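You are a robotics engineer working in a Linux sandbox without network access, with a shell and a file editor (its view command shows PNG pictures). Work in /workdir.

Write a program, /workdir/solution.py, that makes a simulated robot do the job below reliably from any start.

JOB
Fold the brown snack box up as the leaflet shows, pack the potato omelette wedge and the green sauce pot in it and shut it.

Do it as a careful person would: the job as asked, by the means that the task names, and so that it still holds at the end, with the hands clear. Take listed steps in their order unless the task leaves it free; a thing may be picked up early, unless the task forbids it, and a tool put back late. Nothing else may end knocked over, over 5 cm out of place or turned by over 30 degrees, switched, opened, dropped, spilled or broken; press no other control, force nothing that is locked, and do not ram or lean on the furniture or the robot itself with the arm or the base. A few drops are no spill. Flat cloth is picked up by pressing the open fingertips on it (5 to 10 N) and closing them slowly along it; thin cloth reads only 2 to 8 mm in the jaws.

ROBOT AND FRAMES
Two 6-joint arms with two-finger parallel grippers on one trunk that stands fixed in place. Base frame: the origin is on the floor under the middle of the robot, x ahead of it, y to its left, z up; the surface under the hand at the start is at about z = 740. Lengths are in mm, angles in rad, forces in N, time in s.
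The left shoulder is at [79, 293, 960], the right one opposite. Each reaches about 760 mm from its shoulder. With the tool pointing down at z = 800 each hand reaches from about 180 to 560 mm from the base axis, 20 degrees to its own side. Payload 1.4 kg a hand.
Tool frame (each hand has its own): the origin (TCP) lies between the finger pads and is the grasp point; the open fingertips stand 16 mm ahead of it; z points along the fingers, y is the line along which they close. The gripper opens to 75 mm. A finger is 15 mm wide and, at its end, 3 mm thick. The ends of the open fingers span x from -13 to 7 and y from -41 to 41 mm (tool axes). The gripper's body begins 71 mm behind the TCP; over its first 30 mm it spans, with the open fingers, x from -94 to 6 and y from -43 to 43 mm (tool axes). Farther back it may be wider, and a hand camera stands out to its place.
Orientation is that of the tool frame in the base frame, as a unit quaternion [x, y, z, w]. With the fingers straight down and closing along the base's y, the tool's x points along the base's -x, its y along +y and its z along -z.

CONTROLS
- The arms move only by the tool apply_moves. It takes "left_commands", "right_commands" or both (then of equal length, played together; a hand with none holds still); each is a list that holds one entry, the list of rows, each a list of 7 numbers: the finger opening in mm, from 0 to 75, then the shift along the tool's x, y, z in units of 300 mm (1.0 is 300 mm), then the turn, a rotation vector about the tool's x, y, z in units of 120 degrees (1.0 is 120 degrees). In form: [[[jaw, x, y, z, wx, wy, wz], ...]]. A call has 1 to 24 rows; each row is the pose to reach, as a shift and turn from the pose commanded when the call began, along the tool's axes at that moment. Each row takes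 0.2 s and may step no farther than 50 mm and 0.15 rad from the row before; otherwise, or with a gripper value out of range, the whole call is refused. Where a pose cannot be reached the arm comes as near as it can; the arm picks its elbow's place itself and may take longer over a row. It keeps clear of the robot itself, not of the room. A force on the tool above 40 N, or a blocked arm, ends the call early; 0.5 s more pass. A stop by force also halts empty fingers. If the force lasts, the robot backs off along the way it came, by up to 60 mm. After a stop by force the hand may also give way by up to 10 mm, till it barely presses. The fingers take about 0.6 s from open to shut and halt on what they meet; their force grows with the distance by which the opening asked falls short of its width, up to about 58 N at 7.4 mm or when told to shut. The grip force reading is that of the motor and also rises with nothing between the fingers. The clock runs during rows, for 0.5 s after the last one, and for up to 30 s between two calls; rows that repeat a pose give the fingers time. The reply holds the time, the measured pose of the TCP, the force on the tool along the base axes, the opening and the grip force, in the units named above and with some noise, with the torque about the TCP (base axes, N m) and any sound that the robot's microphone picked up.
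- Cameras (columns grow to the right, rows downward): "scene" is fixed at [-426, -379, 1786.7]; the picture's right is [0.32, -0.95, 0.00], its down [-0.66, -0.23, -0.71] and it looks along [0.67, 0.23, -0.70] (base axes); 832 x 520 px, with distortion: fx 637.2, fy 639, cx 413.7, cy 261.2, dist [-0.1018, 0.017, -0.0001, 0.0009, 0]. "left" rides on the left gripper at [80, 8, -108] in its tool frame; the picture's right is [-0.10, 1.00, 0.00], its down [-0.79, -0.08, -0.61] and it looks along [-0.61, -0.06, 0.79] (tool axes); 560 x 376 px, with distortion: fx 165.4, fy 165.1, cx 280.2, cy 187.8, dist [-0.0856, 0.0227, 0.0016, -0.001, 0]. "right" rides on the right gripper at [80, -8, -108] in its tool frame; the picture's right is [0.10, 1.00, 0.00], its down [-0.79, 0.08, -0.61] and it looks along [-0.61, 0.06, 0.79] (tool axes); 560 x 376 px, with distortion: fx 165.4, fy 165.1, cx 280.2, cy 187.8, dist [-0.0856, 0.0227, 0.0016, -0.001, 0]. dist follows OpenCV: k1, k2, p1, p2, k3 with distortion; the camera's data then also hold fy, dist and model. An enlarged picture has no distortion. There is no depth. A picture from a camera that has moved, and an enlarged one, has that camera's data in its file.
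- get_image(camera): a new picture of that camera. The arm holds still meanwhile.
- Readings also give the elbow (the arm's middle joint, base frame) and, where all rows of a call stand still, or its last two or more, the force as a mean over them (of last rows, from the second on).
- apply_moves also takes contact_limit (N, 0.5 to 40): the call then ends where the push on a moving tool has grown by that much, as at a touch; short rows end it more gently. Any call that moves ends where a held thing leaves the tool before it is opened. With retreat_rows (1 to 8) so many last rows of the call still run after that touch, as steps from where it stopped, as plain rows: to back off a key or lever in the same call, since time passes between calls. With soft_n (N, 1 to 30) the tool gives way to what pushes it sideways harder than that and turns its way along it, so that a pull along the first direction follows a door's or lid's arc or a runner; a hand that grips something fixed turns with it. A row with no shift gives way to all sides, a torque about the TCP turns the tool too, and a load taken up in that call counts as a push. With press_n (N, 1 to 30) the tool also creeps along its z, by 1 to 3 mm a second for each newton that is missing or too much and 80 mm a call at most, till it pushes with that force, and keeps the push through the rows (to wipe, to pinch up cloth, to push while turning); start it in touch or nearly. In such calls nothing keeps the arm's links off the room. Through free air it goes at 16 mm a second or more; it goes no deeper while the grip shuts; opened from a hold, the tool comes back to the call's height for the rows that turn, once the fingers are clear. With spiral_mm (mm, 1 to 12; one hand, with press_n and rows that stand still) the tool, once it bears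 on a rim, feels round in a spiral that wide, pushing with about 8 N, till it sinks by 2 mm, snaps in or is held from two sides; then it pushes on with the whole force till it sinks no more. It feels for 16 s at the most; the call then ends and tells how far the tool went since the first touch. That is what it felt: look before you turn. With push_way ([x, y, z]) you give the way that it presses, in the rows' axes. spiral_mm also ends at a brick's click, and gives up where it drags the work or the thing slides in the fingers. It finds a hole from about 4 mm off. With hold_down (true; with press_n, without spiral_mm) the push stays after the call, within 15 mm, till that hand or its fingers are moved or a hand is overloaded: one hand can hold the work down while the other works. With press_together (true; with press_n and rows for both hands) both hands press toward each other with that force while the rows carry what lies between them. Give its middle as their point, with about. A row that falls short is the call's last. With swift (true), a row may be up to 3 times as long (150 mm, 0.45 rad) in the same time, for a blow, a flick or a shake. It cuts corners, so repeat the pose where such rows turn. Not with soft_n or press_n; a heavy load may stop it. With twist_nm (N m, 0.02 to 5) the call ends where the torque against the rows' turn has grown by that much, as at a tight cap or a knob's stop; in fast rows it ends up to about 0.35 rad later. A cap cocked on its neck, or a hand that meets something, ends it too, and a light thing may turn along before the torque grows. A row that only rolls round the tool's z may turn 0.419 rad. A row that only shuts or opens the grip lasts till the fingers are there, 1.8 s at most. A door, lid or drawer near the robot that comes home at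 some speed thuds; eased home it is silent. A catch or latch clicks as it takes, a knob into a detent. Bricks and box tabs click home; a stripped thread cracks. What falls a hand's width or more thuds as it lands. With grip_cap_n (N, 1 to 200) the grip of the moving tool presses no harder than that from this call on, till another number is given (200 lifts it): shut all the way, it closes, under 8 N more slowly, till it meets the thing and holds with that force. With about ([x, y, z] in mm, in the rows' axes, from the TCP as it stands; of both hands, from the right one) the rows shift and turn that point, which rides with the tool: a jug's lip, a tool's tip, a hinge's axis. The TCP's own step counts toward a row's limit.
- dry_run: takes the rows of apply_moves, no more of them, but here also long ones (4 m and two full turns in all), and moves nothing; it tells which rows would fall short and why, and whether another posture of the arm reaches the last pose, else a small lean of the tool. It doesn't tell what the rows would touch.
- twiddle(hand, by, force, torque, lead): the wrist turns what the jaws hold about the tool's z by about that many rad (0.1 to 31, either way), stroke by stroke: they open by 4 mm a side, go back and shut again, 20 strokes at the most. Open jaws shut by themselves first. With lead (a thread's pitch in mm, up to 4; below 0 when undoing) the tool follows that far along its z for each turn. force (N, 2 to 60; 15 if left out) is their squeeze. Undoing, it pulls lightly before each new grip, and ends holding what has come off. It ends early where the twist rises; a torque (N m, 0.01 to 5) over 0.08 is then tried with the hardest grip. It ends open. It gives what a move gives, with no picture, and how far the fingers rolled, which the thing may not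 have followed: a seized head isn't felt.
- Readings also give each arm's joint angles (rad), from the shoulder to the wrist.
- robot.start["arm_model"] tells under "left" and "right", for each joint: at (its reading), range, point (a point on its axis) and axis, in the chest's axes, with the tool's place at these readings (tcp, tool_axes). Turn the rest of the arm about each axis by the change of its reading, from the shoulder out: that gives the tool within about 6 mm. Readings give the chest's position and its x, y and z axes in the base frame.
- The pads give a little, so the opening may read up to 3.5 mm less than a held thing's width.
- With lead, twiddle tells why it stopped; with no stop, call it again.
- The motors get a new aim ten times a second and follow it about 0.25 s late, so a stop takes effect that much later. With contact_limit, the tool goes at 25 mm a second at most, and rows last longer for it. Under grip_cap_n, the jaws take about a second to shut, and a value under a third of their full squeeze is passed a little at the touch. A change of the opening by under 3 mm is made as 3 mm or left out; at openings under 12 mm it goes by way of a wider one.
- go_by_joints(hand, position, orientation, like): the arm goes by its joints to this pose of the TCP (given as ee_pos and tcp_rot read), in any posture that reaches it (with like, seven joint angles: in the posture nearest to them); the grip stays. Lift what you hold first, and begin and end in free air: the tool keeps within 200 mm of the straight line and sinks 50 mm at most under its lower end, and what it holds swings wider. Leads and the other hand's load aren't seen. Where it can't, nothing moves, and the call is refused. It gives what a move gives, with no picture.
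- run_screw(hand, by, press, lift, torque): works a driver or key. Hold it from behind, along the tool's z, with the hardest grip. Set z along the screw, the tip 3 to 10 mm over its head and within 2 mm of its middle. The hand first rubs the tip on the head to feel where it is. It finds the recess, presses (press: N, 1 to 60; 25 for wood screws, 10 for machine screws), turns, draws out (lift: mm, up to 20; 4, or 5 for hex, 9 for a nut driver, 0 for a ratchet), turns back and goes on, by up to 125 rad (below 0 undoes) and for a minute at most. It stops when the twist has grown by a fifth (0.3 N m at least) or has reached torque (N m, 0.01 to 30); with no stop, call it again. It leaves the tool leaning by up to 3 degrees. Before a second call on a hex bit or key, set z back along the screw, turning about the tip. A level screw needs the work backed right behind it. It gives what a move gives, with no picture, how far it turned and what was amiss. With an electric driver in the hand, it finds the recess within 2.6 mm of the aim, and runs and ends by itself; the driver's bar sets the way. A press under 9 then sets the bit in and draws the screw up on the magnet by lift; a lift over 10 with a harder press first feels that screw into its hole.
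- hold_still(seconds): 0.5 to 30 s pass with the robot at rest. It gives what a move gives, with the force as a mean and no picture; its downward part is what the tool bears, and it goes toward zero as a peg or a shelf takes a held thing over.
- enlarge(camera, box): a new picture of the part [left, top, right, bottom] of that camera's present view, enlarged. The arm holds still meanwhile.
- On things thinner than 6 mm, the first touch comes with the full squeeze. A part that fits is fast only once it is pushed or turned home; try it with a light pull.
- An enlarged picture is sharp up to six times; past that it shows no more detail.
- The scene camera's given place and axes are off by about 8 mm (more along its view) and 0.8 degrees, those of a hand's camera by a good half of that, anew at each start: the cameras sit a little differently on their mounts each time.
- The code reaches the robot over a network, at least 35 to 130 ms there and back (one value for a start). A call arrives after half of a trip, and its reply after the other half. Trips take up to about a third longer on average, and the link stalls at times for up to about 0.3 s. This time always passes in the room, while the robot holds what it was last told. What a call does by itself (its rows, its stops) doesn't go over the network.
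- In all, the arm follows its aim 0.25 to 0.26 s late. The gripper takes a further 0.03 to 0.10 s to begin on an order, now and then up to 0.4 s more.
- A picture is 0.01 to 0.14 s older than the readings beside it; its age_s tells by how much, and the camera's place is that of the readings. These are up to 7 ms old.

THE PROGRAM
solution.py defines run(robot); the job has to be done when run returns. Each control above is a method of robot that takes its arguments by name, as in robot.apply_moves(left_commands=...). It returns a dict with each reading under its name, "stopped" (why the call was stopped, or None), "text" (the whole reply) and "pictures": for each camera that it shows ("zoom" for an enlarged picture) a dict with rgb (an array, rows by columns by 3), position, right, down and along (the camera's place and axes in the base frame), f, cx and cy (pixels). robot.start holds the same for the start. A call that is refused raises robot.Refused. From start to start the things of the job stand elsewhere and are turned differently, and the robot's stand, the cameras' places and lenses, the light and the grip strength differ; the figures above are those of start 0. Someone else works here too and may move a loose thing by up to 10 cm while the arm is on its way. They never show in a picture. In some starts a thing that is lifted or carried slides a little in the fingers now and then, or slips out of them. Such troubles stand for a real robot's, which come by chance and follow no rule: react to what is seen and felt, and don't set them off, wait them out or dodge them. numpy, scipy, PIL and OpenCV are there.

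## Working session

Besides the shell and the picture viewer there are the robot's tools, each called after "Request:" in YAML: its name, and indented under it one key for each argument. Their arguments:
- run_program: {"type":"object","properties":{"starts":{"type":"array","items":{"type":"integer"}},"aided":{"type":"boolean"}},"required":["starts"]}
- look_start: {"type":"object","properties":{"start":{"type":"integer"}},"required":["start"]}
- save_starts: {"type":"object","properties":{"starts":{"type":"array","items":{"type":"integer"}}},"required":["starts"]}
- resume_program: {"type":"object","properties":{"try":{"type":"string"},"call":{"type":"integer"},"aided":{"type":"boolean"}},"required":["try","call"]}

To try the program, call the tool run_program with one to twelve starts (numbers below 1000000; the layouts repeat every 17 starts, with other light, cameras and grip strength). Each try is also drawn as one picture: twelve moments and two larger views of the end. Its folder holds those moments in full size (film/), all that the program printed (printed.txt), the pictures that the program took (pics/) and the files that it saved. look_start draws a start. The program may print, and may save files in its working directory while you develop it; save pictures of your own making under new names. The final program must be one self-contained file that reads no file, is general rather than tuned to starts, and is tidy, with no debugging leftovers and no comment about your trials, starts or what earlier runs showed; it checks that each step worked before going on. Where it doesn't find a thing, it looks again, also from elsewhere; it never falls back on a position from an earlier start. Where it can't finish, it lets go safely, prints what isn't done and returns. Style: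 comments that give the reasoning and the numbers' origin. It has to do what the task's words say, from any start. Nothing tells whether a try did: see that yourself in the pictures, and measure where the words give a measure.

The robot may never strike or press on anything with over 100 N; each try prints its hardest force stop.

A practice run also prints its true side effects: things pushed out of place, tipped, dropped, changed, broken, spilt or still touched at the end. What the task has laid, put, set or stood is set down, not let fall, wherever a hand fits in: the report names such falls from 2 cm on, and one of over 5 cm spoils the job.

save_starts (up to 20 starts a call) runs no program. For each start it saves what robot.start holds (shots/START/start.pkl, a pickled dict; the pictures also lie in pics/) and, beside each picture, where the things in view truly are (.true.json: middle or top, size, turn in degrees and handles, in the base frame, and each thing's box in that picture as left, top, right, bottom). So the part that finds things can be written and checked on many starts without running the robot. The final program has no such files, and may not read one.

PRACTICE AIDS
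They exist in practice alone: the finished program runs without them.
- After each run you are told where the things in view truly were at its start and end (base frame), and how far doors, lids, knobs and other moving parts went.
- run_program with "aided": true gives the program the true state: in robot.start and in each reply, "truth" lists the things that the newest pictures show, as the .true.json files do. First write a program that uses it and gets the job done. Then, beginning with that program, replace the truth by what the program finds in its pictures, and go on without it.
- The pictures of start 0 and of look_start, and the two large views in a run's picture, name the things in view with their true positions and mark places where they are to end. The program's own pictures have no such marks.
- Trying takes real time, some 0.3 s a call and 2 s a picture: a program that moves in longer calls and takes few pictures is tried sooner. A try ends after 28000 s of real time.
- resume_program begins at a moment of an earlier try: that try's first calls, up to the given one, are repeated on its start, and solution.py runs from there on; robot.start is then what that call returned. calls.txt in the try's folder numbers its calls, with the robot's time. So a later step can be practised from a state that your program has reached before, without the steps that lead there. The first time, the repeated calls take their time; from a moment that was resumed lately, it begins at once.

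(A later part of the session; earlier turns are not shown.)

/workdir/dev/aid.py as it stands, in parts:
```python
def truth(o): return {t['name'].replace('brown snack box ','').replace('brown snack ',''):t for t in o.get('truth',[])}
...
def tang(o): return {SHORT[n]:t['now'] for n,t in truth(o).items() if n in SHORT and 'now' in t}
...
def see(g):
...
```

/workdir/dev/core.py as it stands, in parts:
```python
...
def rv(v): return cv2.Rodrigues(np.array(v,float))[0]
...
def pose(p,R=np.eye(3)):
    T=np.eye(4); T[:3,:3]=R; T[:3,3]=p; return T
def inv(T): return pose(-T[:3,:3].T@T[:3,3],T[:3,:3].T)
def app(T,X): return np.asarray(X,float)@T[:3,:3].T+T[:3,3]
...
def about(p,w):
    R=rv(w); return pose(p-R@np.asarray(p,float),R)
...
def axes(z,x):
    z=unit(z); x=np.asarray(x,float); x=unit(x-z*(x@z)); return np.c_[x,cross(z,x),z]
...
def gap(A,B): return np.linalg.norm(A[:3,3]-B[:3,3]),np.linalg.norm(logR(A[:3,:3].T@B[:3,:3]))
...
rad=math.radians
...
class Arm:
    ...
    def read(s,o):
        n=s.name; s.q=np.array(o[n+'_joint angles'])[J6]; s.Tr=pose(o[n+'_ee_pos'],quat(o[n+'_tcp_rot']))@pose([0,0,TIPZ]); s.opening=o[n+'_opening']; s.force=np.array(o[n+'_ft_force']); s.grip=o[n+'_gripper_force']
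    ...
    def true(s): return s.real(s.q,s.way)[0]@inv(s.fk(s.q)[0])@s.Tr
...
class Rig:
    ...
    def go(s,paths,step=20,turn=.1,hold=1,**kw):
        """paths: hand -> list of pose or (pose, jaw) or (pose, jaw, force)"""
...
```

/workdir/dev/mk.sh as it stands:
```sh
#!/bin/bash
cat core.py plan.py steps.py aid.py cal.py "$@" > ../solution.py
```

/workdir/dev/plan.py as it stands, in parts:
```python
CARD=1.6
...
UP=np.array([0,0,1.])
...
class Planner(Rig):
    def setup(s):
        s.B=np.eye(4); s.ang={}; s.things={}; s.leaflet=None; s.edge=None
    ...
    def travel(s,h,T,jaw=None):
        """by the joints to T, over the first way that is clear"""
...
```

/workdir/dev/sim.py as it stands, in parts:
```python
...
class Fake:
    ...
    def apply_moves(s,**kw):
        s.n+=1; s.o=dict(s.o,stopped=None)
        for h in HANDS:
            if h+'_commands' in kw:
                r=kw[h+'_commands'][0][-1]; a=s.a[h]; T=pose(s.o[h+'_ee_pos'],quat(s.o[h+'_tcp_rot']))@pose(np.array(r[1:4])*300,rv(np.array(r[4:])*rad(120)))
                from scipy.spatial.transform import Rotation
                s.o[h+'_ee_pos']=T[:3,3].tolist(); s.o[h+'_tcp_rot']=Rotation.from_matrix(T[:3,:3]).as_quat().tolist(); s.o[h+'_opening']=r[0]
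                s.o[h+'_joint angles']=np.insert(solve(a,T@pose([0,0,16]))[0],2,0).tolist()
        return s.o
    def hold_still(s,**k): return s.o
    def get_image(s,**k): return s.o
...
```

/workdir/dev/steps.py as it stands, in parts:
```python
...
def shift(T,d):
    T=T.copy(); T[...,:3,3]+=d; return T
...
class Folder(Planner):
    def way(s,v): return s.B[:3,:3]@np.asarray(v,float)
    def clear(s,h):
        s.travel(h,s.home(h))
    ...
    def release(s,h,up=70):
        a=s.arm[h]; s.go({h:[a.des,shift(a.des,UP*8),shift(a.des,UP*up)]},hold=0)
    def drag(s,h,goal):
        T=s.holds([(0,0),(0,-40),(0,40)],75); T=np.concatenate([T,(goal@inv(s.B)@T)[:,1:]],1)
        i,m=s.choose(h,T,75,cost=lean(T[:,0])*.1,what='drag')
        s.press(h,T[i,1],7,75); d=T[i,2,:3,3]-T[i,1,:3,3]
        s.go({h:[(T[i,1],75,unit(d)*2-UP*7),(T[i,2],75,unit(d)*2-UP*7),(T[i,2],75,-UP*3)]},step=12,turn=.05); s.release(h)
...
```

Request:
run_program:
  starts: [4]
  aided: true

```text
start 4: the program ran to its end; ended at 329 s after 131 calls; force stops 0; side effects: none; picture: runs/020_start4/film.png
truly, at the start (base frame, mm): brown snack box middle [399.0, -251.0, 741.0], turned 132.0 degrees; potato omelette wedge middle [595.0, -5.0, 752.0], turned -109.0 degrees; brown snack box inside top [398.0, -251.0, 742.0], turned 132.0 degrees; green sauce pot middle [416.0, 73.0, 752.0], turned 107.0 degrees; brown snack box right side wall middle [325.0, -167.0, 741.0], turned to -0.0 degrees (shut 90.0, open 0.0); brown snack box back wall middle [330.0, -313.0, 741.0], turned to -0.0 degrees (shut 90.0, open 0.0); brown snack box lid middle [263.0, -372.0, 741.0], turned to -0.0 degrees (shut 90.0, open 0.0); brown snack box right ear middle [391.0,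 -108.0, 741.0], turned to -0.0 degrees (shut 90.0, open 0.0); brown snack box front wall middle [469.0, -188.0, 741.0], turned to -0.0 degrees (shut 90.0, open 0.0); brown snack box left side wall middle [474.0, -334.0, 741.0], turned to -0.0 degrees (shut 90.0, open 0.0); brown snack box wall top middle [494.0, -166.0, 741.0], turned to -0.0 degrees (shut 90.0, open 0.0); brown snack box inner wall middle [518.0, -144.0, 741.0], turned to -0.0 degrees (shut 90.0, open 0.0); brown snack box left ear middle [540.0, -275.0, 741.0], turned to -0.0 degrees (shut 90.0, open 0.0); brown snack box lid flap middle [200.0, -429.0, 741.0], turned to 0.0 degrees (shut 90.0, open 0.0); leaflet middle [626.0, -415.0, 873.0], turned -136.0 degrees
truly, at the end (base frame, mm): brown snack box middle [214.0, -94.0, 741.0], turned 144.0 degrees; potato omelette wedge middle [595.0, -5.0, 752.0], turned -109.0 degrees; brown snack box inside top [213.0, -95.0, 742.0], turned 144.0 degrees; green sauce pot middle [416.0, 73.0, 752.0], turned 107.0 degrees; brown snack box left side wall middle [304.0, -161.0, 741.0], turned to -0.0 degrees (shut 90.0, open 0.0); brown snack box left ear middle [357.0, -89.0, 741.0], turned to 0.5 degrees (shut 90.0, open 0.0); brown snack box front wall middle [269.0, -19.0, 741.0], turned to 0.0 degrees (shut 90.0, open 0.0); brown snack box back wall middle [159.0, -169.0, 741.0], turned to -0.0 degrees (shut 90.0, open 0.0); brown snack box wall top middle [289.0, 8.0, 741.0], turned to -0.0 degrees (shut 90.0, open 0.0); brown snack box inner wall middle [309.0, 34.0, 741.0], turned to -0.0 degrees (shut 90.0, open 0.0); brown snack box lid middle [105.0, -241.0, 741.0], turned to -0.0 degrees (shut 90.0, open 0.0); brown snack box right side wall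 middle [124.0, -27.0, 741.0], turned to 0.0 degrees (shut 90.0, open 0.0); brown snack box right ear middle [177.0, 44.0, 741.0], turned to 0.0 degrees (shut 90.0, open 0.0); brown snack box lid flap middle [55.0, -310.0, 741.0], turned to 0.0 degrees (shut 90.0, open 0.0); leaflet middle [626.0, -415.0, 873.0], turned -136.0 degrees
truly, parts that move: brown snack box right side wall turns from 90 (shut) to 0 (open) degrees: -0 at the start, -0 to 0.1 on the way, 0 at the end; brown snack box back wall turns from 90 (shut) to 0 (open) degrees: -0 at the start, -0 to -0 on the way, -0 at the end; brown snack box lid turns from 90 (shut) to 0 (open) degrees: -0 at the start, -0 to -0 on the way, -0 at the end; brown snack box right ear turns from 90 (shut) to 0 (open) degrees: -0 at the start, -0 to -0 on the way, 0 at the end; brown snack box front wall turns from 90 (shut) to 0 (open) degrees: -0 at the start, -0 to 0.1 on the way, 0 at the end; brown snack box left side wall turns from 90 (shut) to 0 (open) degrees: -0 at the start, -0 to 9.1 on the way, -0 at the end; brown snack box wall top turns from 90 (shut) to 0 (open) degrees: -0 at the start, -0 to -0 on the way, -0 at the end; brown snack box inner wall turns from 90 (shut) to 0 (open) degrees: -0 at the start, -0 to -0 on the way, -0 at the end
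drag right z [0.0, 0.0, -1.0] x [-0.88, 0.47, 0.0] {'reach': 76, 'table': 24, 'room': 91, 'pot': 99, 'wedge': 99, 'rival': 99}
cap 3 F 12 t0(0.7): 70>46 w0.0 | t1.5(1.9): 66>46 w0.0 | t3(3.1): 60>40 w0.0 | t4.5(4.3): 46>41 w-0.0 | t6(5.8): 40>40 w-0.0 [329.0, -173.0, 741.0]
cap 3 F 20 t0(0.5): 66>49 w0.2 | t1.5(1.8): 72>70 w8.1 | t3(3.0): 65>39 w0.0 | t4.5(4.5): 54>54 w7.7 | t6(5.7): 46>38 w-0.0 [306.0, -154.0, 741.0]
cap 3 F 28 t0(0.7): 71>50 w0.9 r0.9/0.4 | t1.5(2.0): 72>55 w0.0 | t3(2.9): 68>41 w0.0 | t4.5(4.4): 56>56 w7.4 | t6(5.2): 47>40 w-0.0 [281.0, -137.0, 741.0]
cap 6 F 12 t0(0.1): 42>41 w0.0 | t1.5(1.8): 70>70 w8.5 | t3(3.0): 56>56 w7.8 | t4.5(4.3): 51>39 w-0.0 | t6(5.6): 47>40 w-0.0 [226.0, -102.0, 741.0]
cap 6 F 20 t0(0.5): 69>42 w0.0 | t1.5(1.8): 70>70 w8.5 | t3(2.6): 67>66 w8.1 | t4.5(4.3): 57>57 w7.6 | t6(5.1): 50>40 w-0.0 [213.0, -95.0, 741.0]
cap 6 F 28 t0(1.3): 72>72 w8.8 | t1.5(2.0): 73>40 w0.9 r0.9/0.9 | t3(2.5): 67>67 w9.1 | t4.5(3.9): 57>57 w7.6 | t6(5.4): 52>41 w-0.0 [214.0, -94.0, 741.0]
```

```bash
cd /workdir/dev; python - <<'E'
s=open('sim.py').read()
s=s.replace("    def hold_still","    class Refused(Exception): pass\n    def go_by_joints(s,**k): return s.o\n    def hold_still").replace("stopped=None)","stopped=None,text='')")
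open('sim.py','w').write(s)
E
cat > e13.py <<'E'
def run(robot):
    g=setup(robot); g.clear('left'); h='right'; a=g.arm[h]; goal=pose([355,-190,740],rv([0,0,rad(-46)])); sx=1
    for cap,F,ln in((6,22,0),(9,22,0),(13,22,0),(9,29,0),(13,29,0),(9,22,15),(9,22,-15)):
        line=[]; first=True
        if gap(g.B,goal)[0]>25: g.release(h); g.drag('right',goal)
        for tilt in(1.5,2.5,3.5,4.5)*2:
            see(g); R=rv([0,sx*rad(tilt),0])@axes(-UP,[0,-1,0])@rv([0,rad(ln),0]); T=g.B@pose([sx*(142.6+4-37.5),0,.8+5.5*abs(R[2,0])],R)
            if first: g.travel(h,shift(T,UP*50),75); first=False
            g.go({h:[shift(T,UP*8),(shift(T,UP*4),75),(T,75),(T,75,-UP*F*.3),(T,75,-UP*F*.6),(T,75,-UP*F)]})
            t=inv(g.B)@a.true(); tl=-np.degrees(np.arcsin(t[2,1]*np.sign(t[0,1])))
            a.jaw=44; g.go({h:[(T,44,-UP*F)]},hold=4,grip_cap_n=cap); j1=a.opening; t=inv(g.B)@a.true()
            p=app(t,[0,-np.sign(t[0,1])*j1/2,0]); p=app(g.B,[p[0],0,0]); d=app(inv(g.B),a.true()[:3,3])[0]-app(inv(g.B),T[:3,3])[0]; T=shift(T,g.way([d,0,0]))
            g.go({h:[(about(p,g.way([0,-sx*rad(k+tilt),0]))@T,44,-UP*16) for k in(0,3,5.5)]},hold=2)
            w=tang(g.o).get('wall+',-1); line.append(f"{tl:.1f}:{j1:.0f}>{a.opening:.0f}{'OK' if w>4 else '--'}")
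            if w>4: g.go({h:[(about(p,g.way([0,-sx*rad(tilt),0]))@T,44,-UP*3),(T,44)]},hold=0)
            g.go({h:[(shift(T,UP*3),75 if w>4 else 44),(shift(T,UP*8),75),shift(T,UP*20)]},grip_cap_n=200,hold=1)
            w=tang(g.o).get('wall+',0)
            if w>.3:
                T=g.B@pose([100,0,CARD],axes(-UP,[0,-1,0])); g.go({h:[shift(T,UP*14),(T,75,-UP*6),shift(T,UP*14)]}); line[-1]+=f" r{w:.1f}/{tang(g.o).get('wall+',0):.1f}"
        print('cap',cap,'F',F,'lean',ln,' | '.join(line),truth(g.o)['box']['centre'])
E
./mk.sh e13.py; python sim.py 4 | tail -2
```

```text
cap 9 F 22 lean -15 10.6:44>44-- | 11.0:44>44-- | 11.5:44>44-- | 12.0:44>44-- | 10.3:44>44-- | 11.0:44>44-- | 11.5:44>44-- | 12.0:44>44-- [399.0, -251.0, 741.0]
calls 274 cpu 3
```

Request:
run_program:
  starts: [4]
  aided: true

```text
start 4: the program ran to its end; ended at 779 s after 310 calls; force stops 0; side effects: none; picture: runs/021_start4/film.png
truly, at the start (base frame, mm): brown snack box middle [399.0, -251.0, 741.0], turned 132.0 degrees; potato omelette wedge middle [595.0, -5.0, 752.0], turned -109.0 degrees; brown snack box inside top [398.0, -251.0, 742.0], turned 132.0 degrees; green sauce pot middle [416.0, 73.0, 752.0], turned 107.0 degrees; brown snack box right side wall middle [325.0, -167.0, 741.0], turned to -0.0 degrees (shut 90.0, open 0.0); brown snack box back wall middle [330.0, -313.0, 741.0], turned to -0.0 degrees (shut 90.0, open 0.0); brown snack box lid middle [263.0, -372.0, 741.0], turned to -0.0 degrees (shut 90.0, open 0.0); brown snack box right ear middle [391.0, -108.0, 741.0], turned to -0.0 degrees (shut 90.0, open 0.0); brown snack box front wall middle [469.0, -188.0, 741.0], turned to -0.0 degrees (shut 90.0, open 0.0); brown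 snack box left side wall middle [474.0, -334.0, 741.0], turned to -0.0 degrees (shut 90.0, open 0.0); brown snack box wall top middle [494.0, -166.0, 741.0], turned to -0.0 degrees (shut 90.0, open 0.0); brown snack box inner wall middle [518.0, -144.0, 741.0], turned to -0.0 degrees (shut 90.0, open 0.0); brown snack box left ear middle [540.0, -275.0, 741.0], turned to -0.0 degrees (shut 90.0, open 0.0); brown snack box lid flap middle [200.0, -429.0, 741.0], turned to 0.0 degrees (shut 90.0, open 0.0); leaflet middle [626.0, -415.0, 873.0], turned -136.0 degrees
truly, at the end (base frame, mm): brown snack box middle [337.0, -173.0, 741.0], turned 140.0 degrees; potato omelette wedge middle [595.0, -5.0, 752.0], turned -109.0 degrees; brown snack box inside top [337.0, -174.0, 742.0], turned 140.0 degrees; green sauce pot middle [416.0, 73.0, 752.0], turned 107.0 degrees; brown snack box left side wall middle [423.0, -245.0, 741.0], turned to -0.0 degrees (shut 90.0, open 0.0); brown snack box left ear middle [480.0, -177.0, 741.0], turned to 0.8 degrees (shut 90.0, open 0.0); brown snack box back wall middle [278.0, -245.0, 741.0], turned to -0.0 degrees (shut 90.0, open 0.0); brown snack box front wall middle [397.0, -102.0, 741.0], turned to -0.0 degrees (shut 90.0, open 0.0); brown snack box wall top middle [419.0, -76.0, 741.0], turned to 0.0 degrees (shut 90.0, open 0.0); brown snack box inner wall middle [440.0, -51.0, 741.0], turned to 0.0 degrees (shut 90.0, open 0.0); brown snack box lid middle [220.0, -314.0, 741.0], turned to -0.0 degrees (shut 90.0, open 0.0); brown snack box right side wall middle [251.0, -101.0, 741.0], turned to 0.1 degrees (shut 90.0, open 0.0); brown snack box right ear middle [309.0, -33.0, 741.0], turned to 0.0 degrees (shut 90.0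, open 0.0); leaflet middle [626.0, -415.0, 873.0], turned -136.0 degrees; brown snack box lid flap middle [165.0, -379.0, 741.0], turned to 0.0 degrees (shut 90.0, open 0.0)
truly, parts that move: brown snack box right side wall turns from 90 (shut) to 0 (open) degrees: -0 at the start, -0 to 0.1 on the way, 0.1 at the end; brown snack box back wall turns from 90 (shut) to 0 (open) degrees: -0 at the start, -0 to -0 on the way, -0 at the end; brown snack box lid turns from 90 (shut) to 0 (open) degrees: -0 at the start, -0 to -0 on the way, -0 at the end; brown snack box right ear turns from 90 (shut) to 0 (open) degrees: -0 at the start, -0 to 0.1 on the way, 0 at the end; brown snack box front wall turns from 90 (shut) to 0 (open) degrees: -0 at the start, -0 to 0.1 on the way, -0 at the end; brown snack box left side wall turns from 90 (shut) to 0 (open) degrees: -0 at the start, -0.1 to 8.8 on the way, -0 at the end; brown snack box wall top turns from 90 (shut) to 0 (open) degrees: -0 at the start, -0 to -0 on the way, 0 at the end; brown snack box inner wall turns from 90 (shut) to 0 (open) degrees: -0 at the start, -0 to -0 on the way, 0 at the end
drag right z [0.0, 0.0, -1.0] x [-0.88, 0.47, 0.0] {'reach': 76, 'table': 24, 'room': 91, 'pot': 99, 'wedge': 99, 'rival': 99}
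cap 6 F 22 lean 0 2.0:71>71OK | 2.5:65>65OK | 3.6:57>57OK r1.2/-0.0 | 4.2:54>54OK | 2.1:69>68OK | 2.4:68>67OK r0.4/0.3 | 3.5:60>60OK | 3.9:58>58OK r0.4/-0.0 [356.0, -195.0, 741.0]
cap 9 F 22 lean 0 1.9:73>70OK | 2.2:68>68OK | 3.4:61>61OK | 4.1:57>55OK | 2.1:70>69OK | 2.6:68>67OK | 3.5:57>57OK r1.0/-0.0 | 4.3:52>52OK [329.0, -176.0, 741.0]
drag right z [0.0, 0.0, -1.0] x [0.99, -0.12, 0.0] {'reach': 42, 'table': 24, 'room': 82, 'pot': 99, 'wedge': 99, 'rival': 99}
cap 13 F 22 lean 0 1.9:72>72OK | 2.5:67>46-- | 3.5:59>59OK | 4.2:54>52OK | 1.9:72>72OK | 2.5:67>66OK | 3.4:60>59OK | 3.8:56>56OK r1.0/-0.0 [332.0, -172.0, 741.0]
cap 9 F 29 lean 0 2.2:73>52-- | 2.2:70>70OK | 3.2:64>48-- | 4.0:56>56OK r1.1/-0.0 | 2.3:73>70OK | 2.4:68>68OK | 3.1:62>62OK | 3.6:60>43-- [337.0, -175.0, 741.0]
drag right z [0.0, 0.0, -1.0] x [0.99, -0.14, 0.0] {'reach': 40, 'table': 24, 'room': 84, 'pot': 99, 'wedge': 99, 'rival': 99}
cap 13 F 29 lean 0 2.2:72>57-- | 2.6:67>46-- | 3.2:60>57OK | 3.7:61>46-- | 2.3:72>48-- | 2.5:71>70OK | 3.2:59>59OK | 3.7:58>58OK r1.2/-0.0 [345.0, -178.0, 741.0]
cap 9 F 22 lean 15 1.7:71>54-- | 1.9:60>60OK r1.0/-0.0 | 2.5:59>59OK r0.5/-0.0 | 3.2:50>45-- | 1.5:70>68OK | 1.7:65>52-- | 2.9:53>53OK r1.2/-0.0 | 3.5:51>51OK r0.5/-0.0 [320.0, -166.0, 741.0]
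drag right z [0.0, 0.0, -1.0] x [0.99, -0.16, 0.0] {'reach': 44, 'table': 24, 'room': 75, 'pot': 99, 'wedge': 99, 'rival': 99}
cap 9 F 22 lean -15 1.8:73>52-- | 2.4:62>62OK | 3.4:55>55OK | 3.3:53>52OK | 1.8:73>73OK | 2.2:65>47-- | 3.2:61>43-- | 3.9:50>45-- [337.0, -173.0, 741.0]
```

```bash
cd /workdir/dev
cat lay.py; python lay.py; ls -la ../pics | head -20
```

```text
from core import *
import json,vis
ims=[]
for s in range(17):
    st=pickle.load(open(f'../shots/{s}/start.pkl','rb')); T={}
    for c in('scene','left','right'):
        for t in json.load(open(f'../shots/{s}/pics/000_{c}.true.json'))['things']: T[t['name']]=t
    v=vis.View(st['pictures']['scene']); xs=np.arange(950,-50,-2.5); ys=np.arange(450,-750,-2.5)
    X=np.stack([*np.meshgrid(ys,xs)[::-1],np.full((len(xs),len(ys)),740)],-1); uv=v.pix(vis.app(inv(v.T),X)); im=v.read(uv,v.rgb)[...,::-1].copy(); im[~v.inside(uv)]=0
    P=lambda p:(int((450-p[1])/2.5),int((950-p[0])/2.5))
    b=T['brown snack box']; B=pose([*b['centre'][:2],740],rv([0,0,rad(b['yaw']-180)]))
    for n,(_,_,_,poly) in vis.PANELS.items(): cv2.polylines(im,[np.array([P(app(B,[*p,0])) for p in poly])],1,(0,0,255))
    for n,c in(('potato omelette wedge',(0,255,255)),('green sauce pot',(0,255,0)),('leaflet',(255,0,255))):
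        if n in T:
            t=T[n]; L=pose(t['centre'],rv([0,0,rad(t['yaw'])])); cv2.polylines(im,[np.array([P(app(L,[a*t['size'][0]/2,b*t['size'][1]/2,0])) for a,b in((1,1),(1,-1),(-1,-1),(-1,1))])],1,c,2)
    for y in(300,-300): cv2.circle(im,P((60,y)),int(495/2.5),(255,128,0)); cv2.circle(im,P((60,y)),4,(255,128,0),-1)
    cv2.putText(im,f"{s} yaw{b['yaw']-180:.0f}",(5,20),0,.6,(255,255,255),2); ims.append(im)
ims.append(im*0); cv2.imwrite('../pics/m.png',np.vstack([np.hstack(ims[i:i+5]+[im*0]*(5-len(ims[i:i+5]))) for i in range(0,18,5)]))
total 31468
drwxr-xr-x 2 agent agent    4096 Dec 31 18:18 .
drwxr-xr-x 7 agent agent    4096 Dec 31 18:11 ..
-rw-r--r-- 1 agent agent 2496543 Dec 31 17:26 all_left0.png
-rw-r--r-- 1 agent agent 2272112 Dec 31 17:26 all_left1.png
-rw-r--r-- 1 agent agent 2501146 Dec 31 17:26 all_right0.png
-rw-r--r-- 1 agent agent 2236963 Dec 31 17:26 all_right1.png
-rw-r--r-- 1 agent agent 3096685 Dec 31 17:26 all_scene0.png
-rw-r--r-- 1 agent agent 2640236 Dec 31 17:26 all_scene1.png
-rw-r--r-- 1 agent agent  808988 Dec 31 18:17 fit00.png
-rw-r--r-- 1 agent agent  763176 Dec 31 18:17 fit01.png
-rw-r--r-- 1 agent agent  762055 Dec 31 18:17 fit02.png
-rw-r--r-- 1 agent agent  795157 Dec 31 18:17 fit03.png
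-rw-r--r-- 1 agent agent  762062 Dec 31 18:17 fit04.png
-rw-r--r-- 1 agent agent  666189 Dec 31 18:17 fit05.png
-rw-r--r-- 1 agent agent  775126 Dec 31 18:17 fit06.png
-rw-r--r-- 1 agent agent  832061 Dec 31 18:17 fit07.png
-rw-r--r-- 1 agent agent  819117 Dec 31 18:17 fit08.png
-rw-r--r-- 1 agent agent  801885 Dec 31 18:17 fit09.png
-rw-r--r-- 1 agent agent  821381 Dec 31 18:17 fit10.png
```

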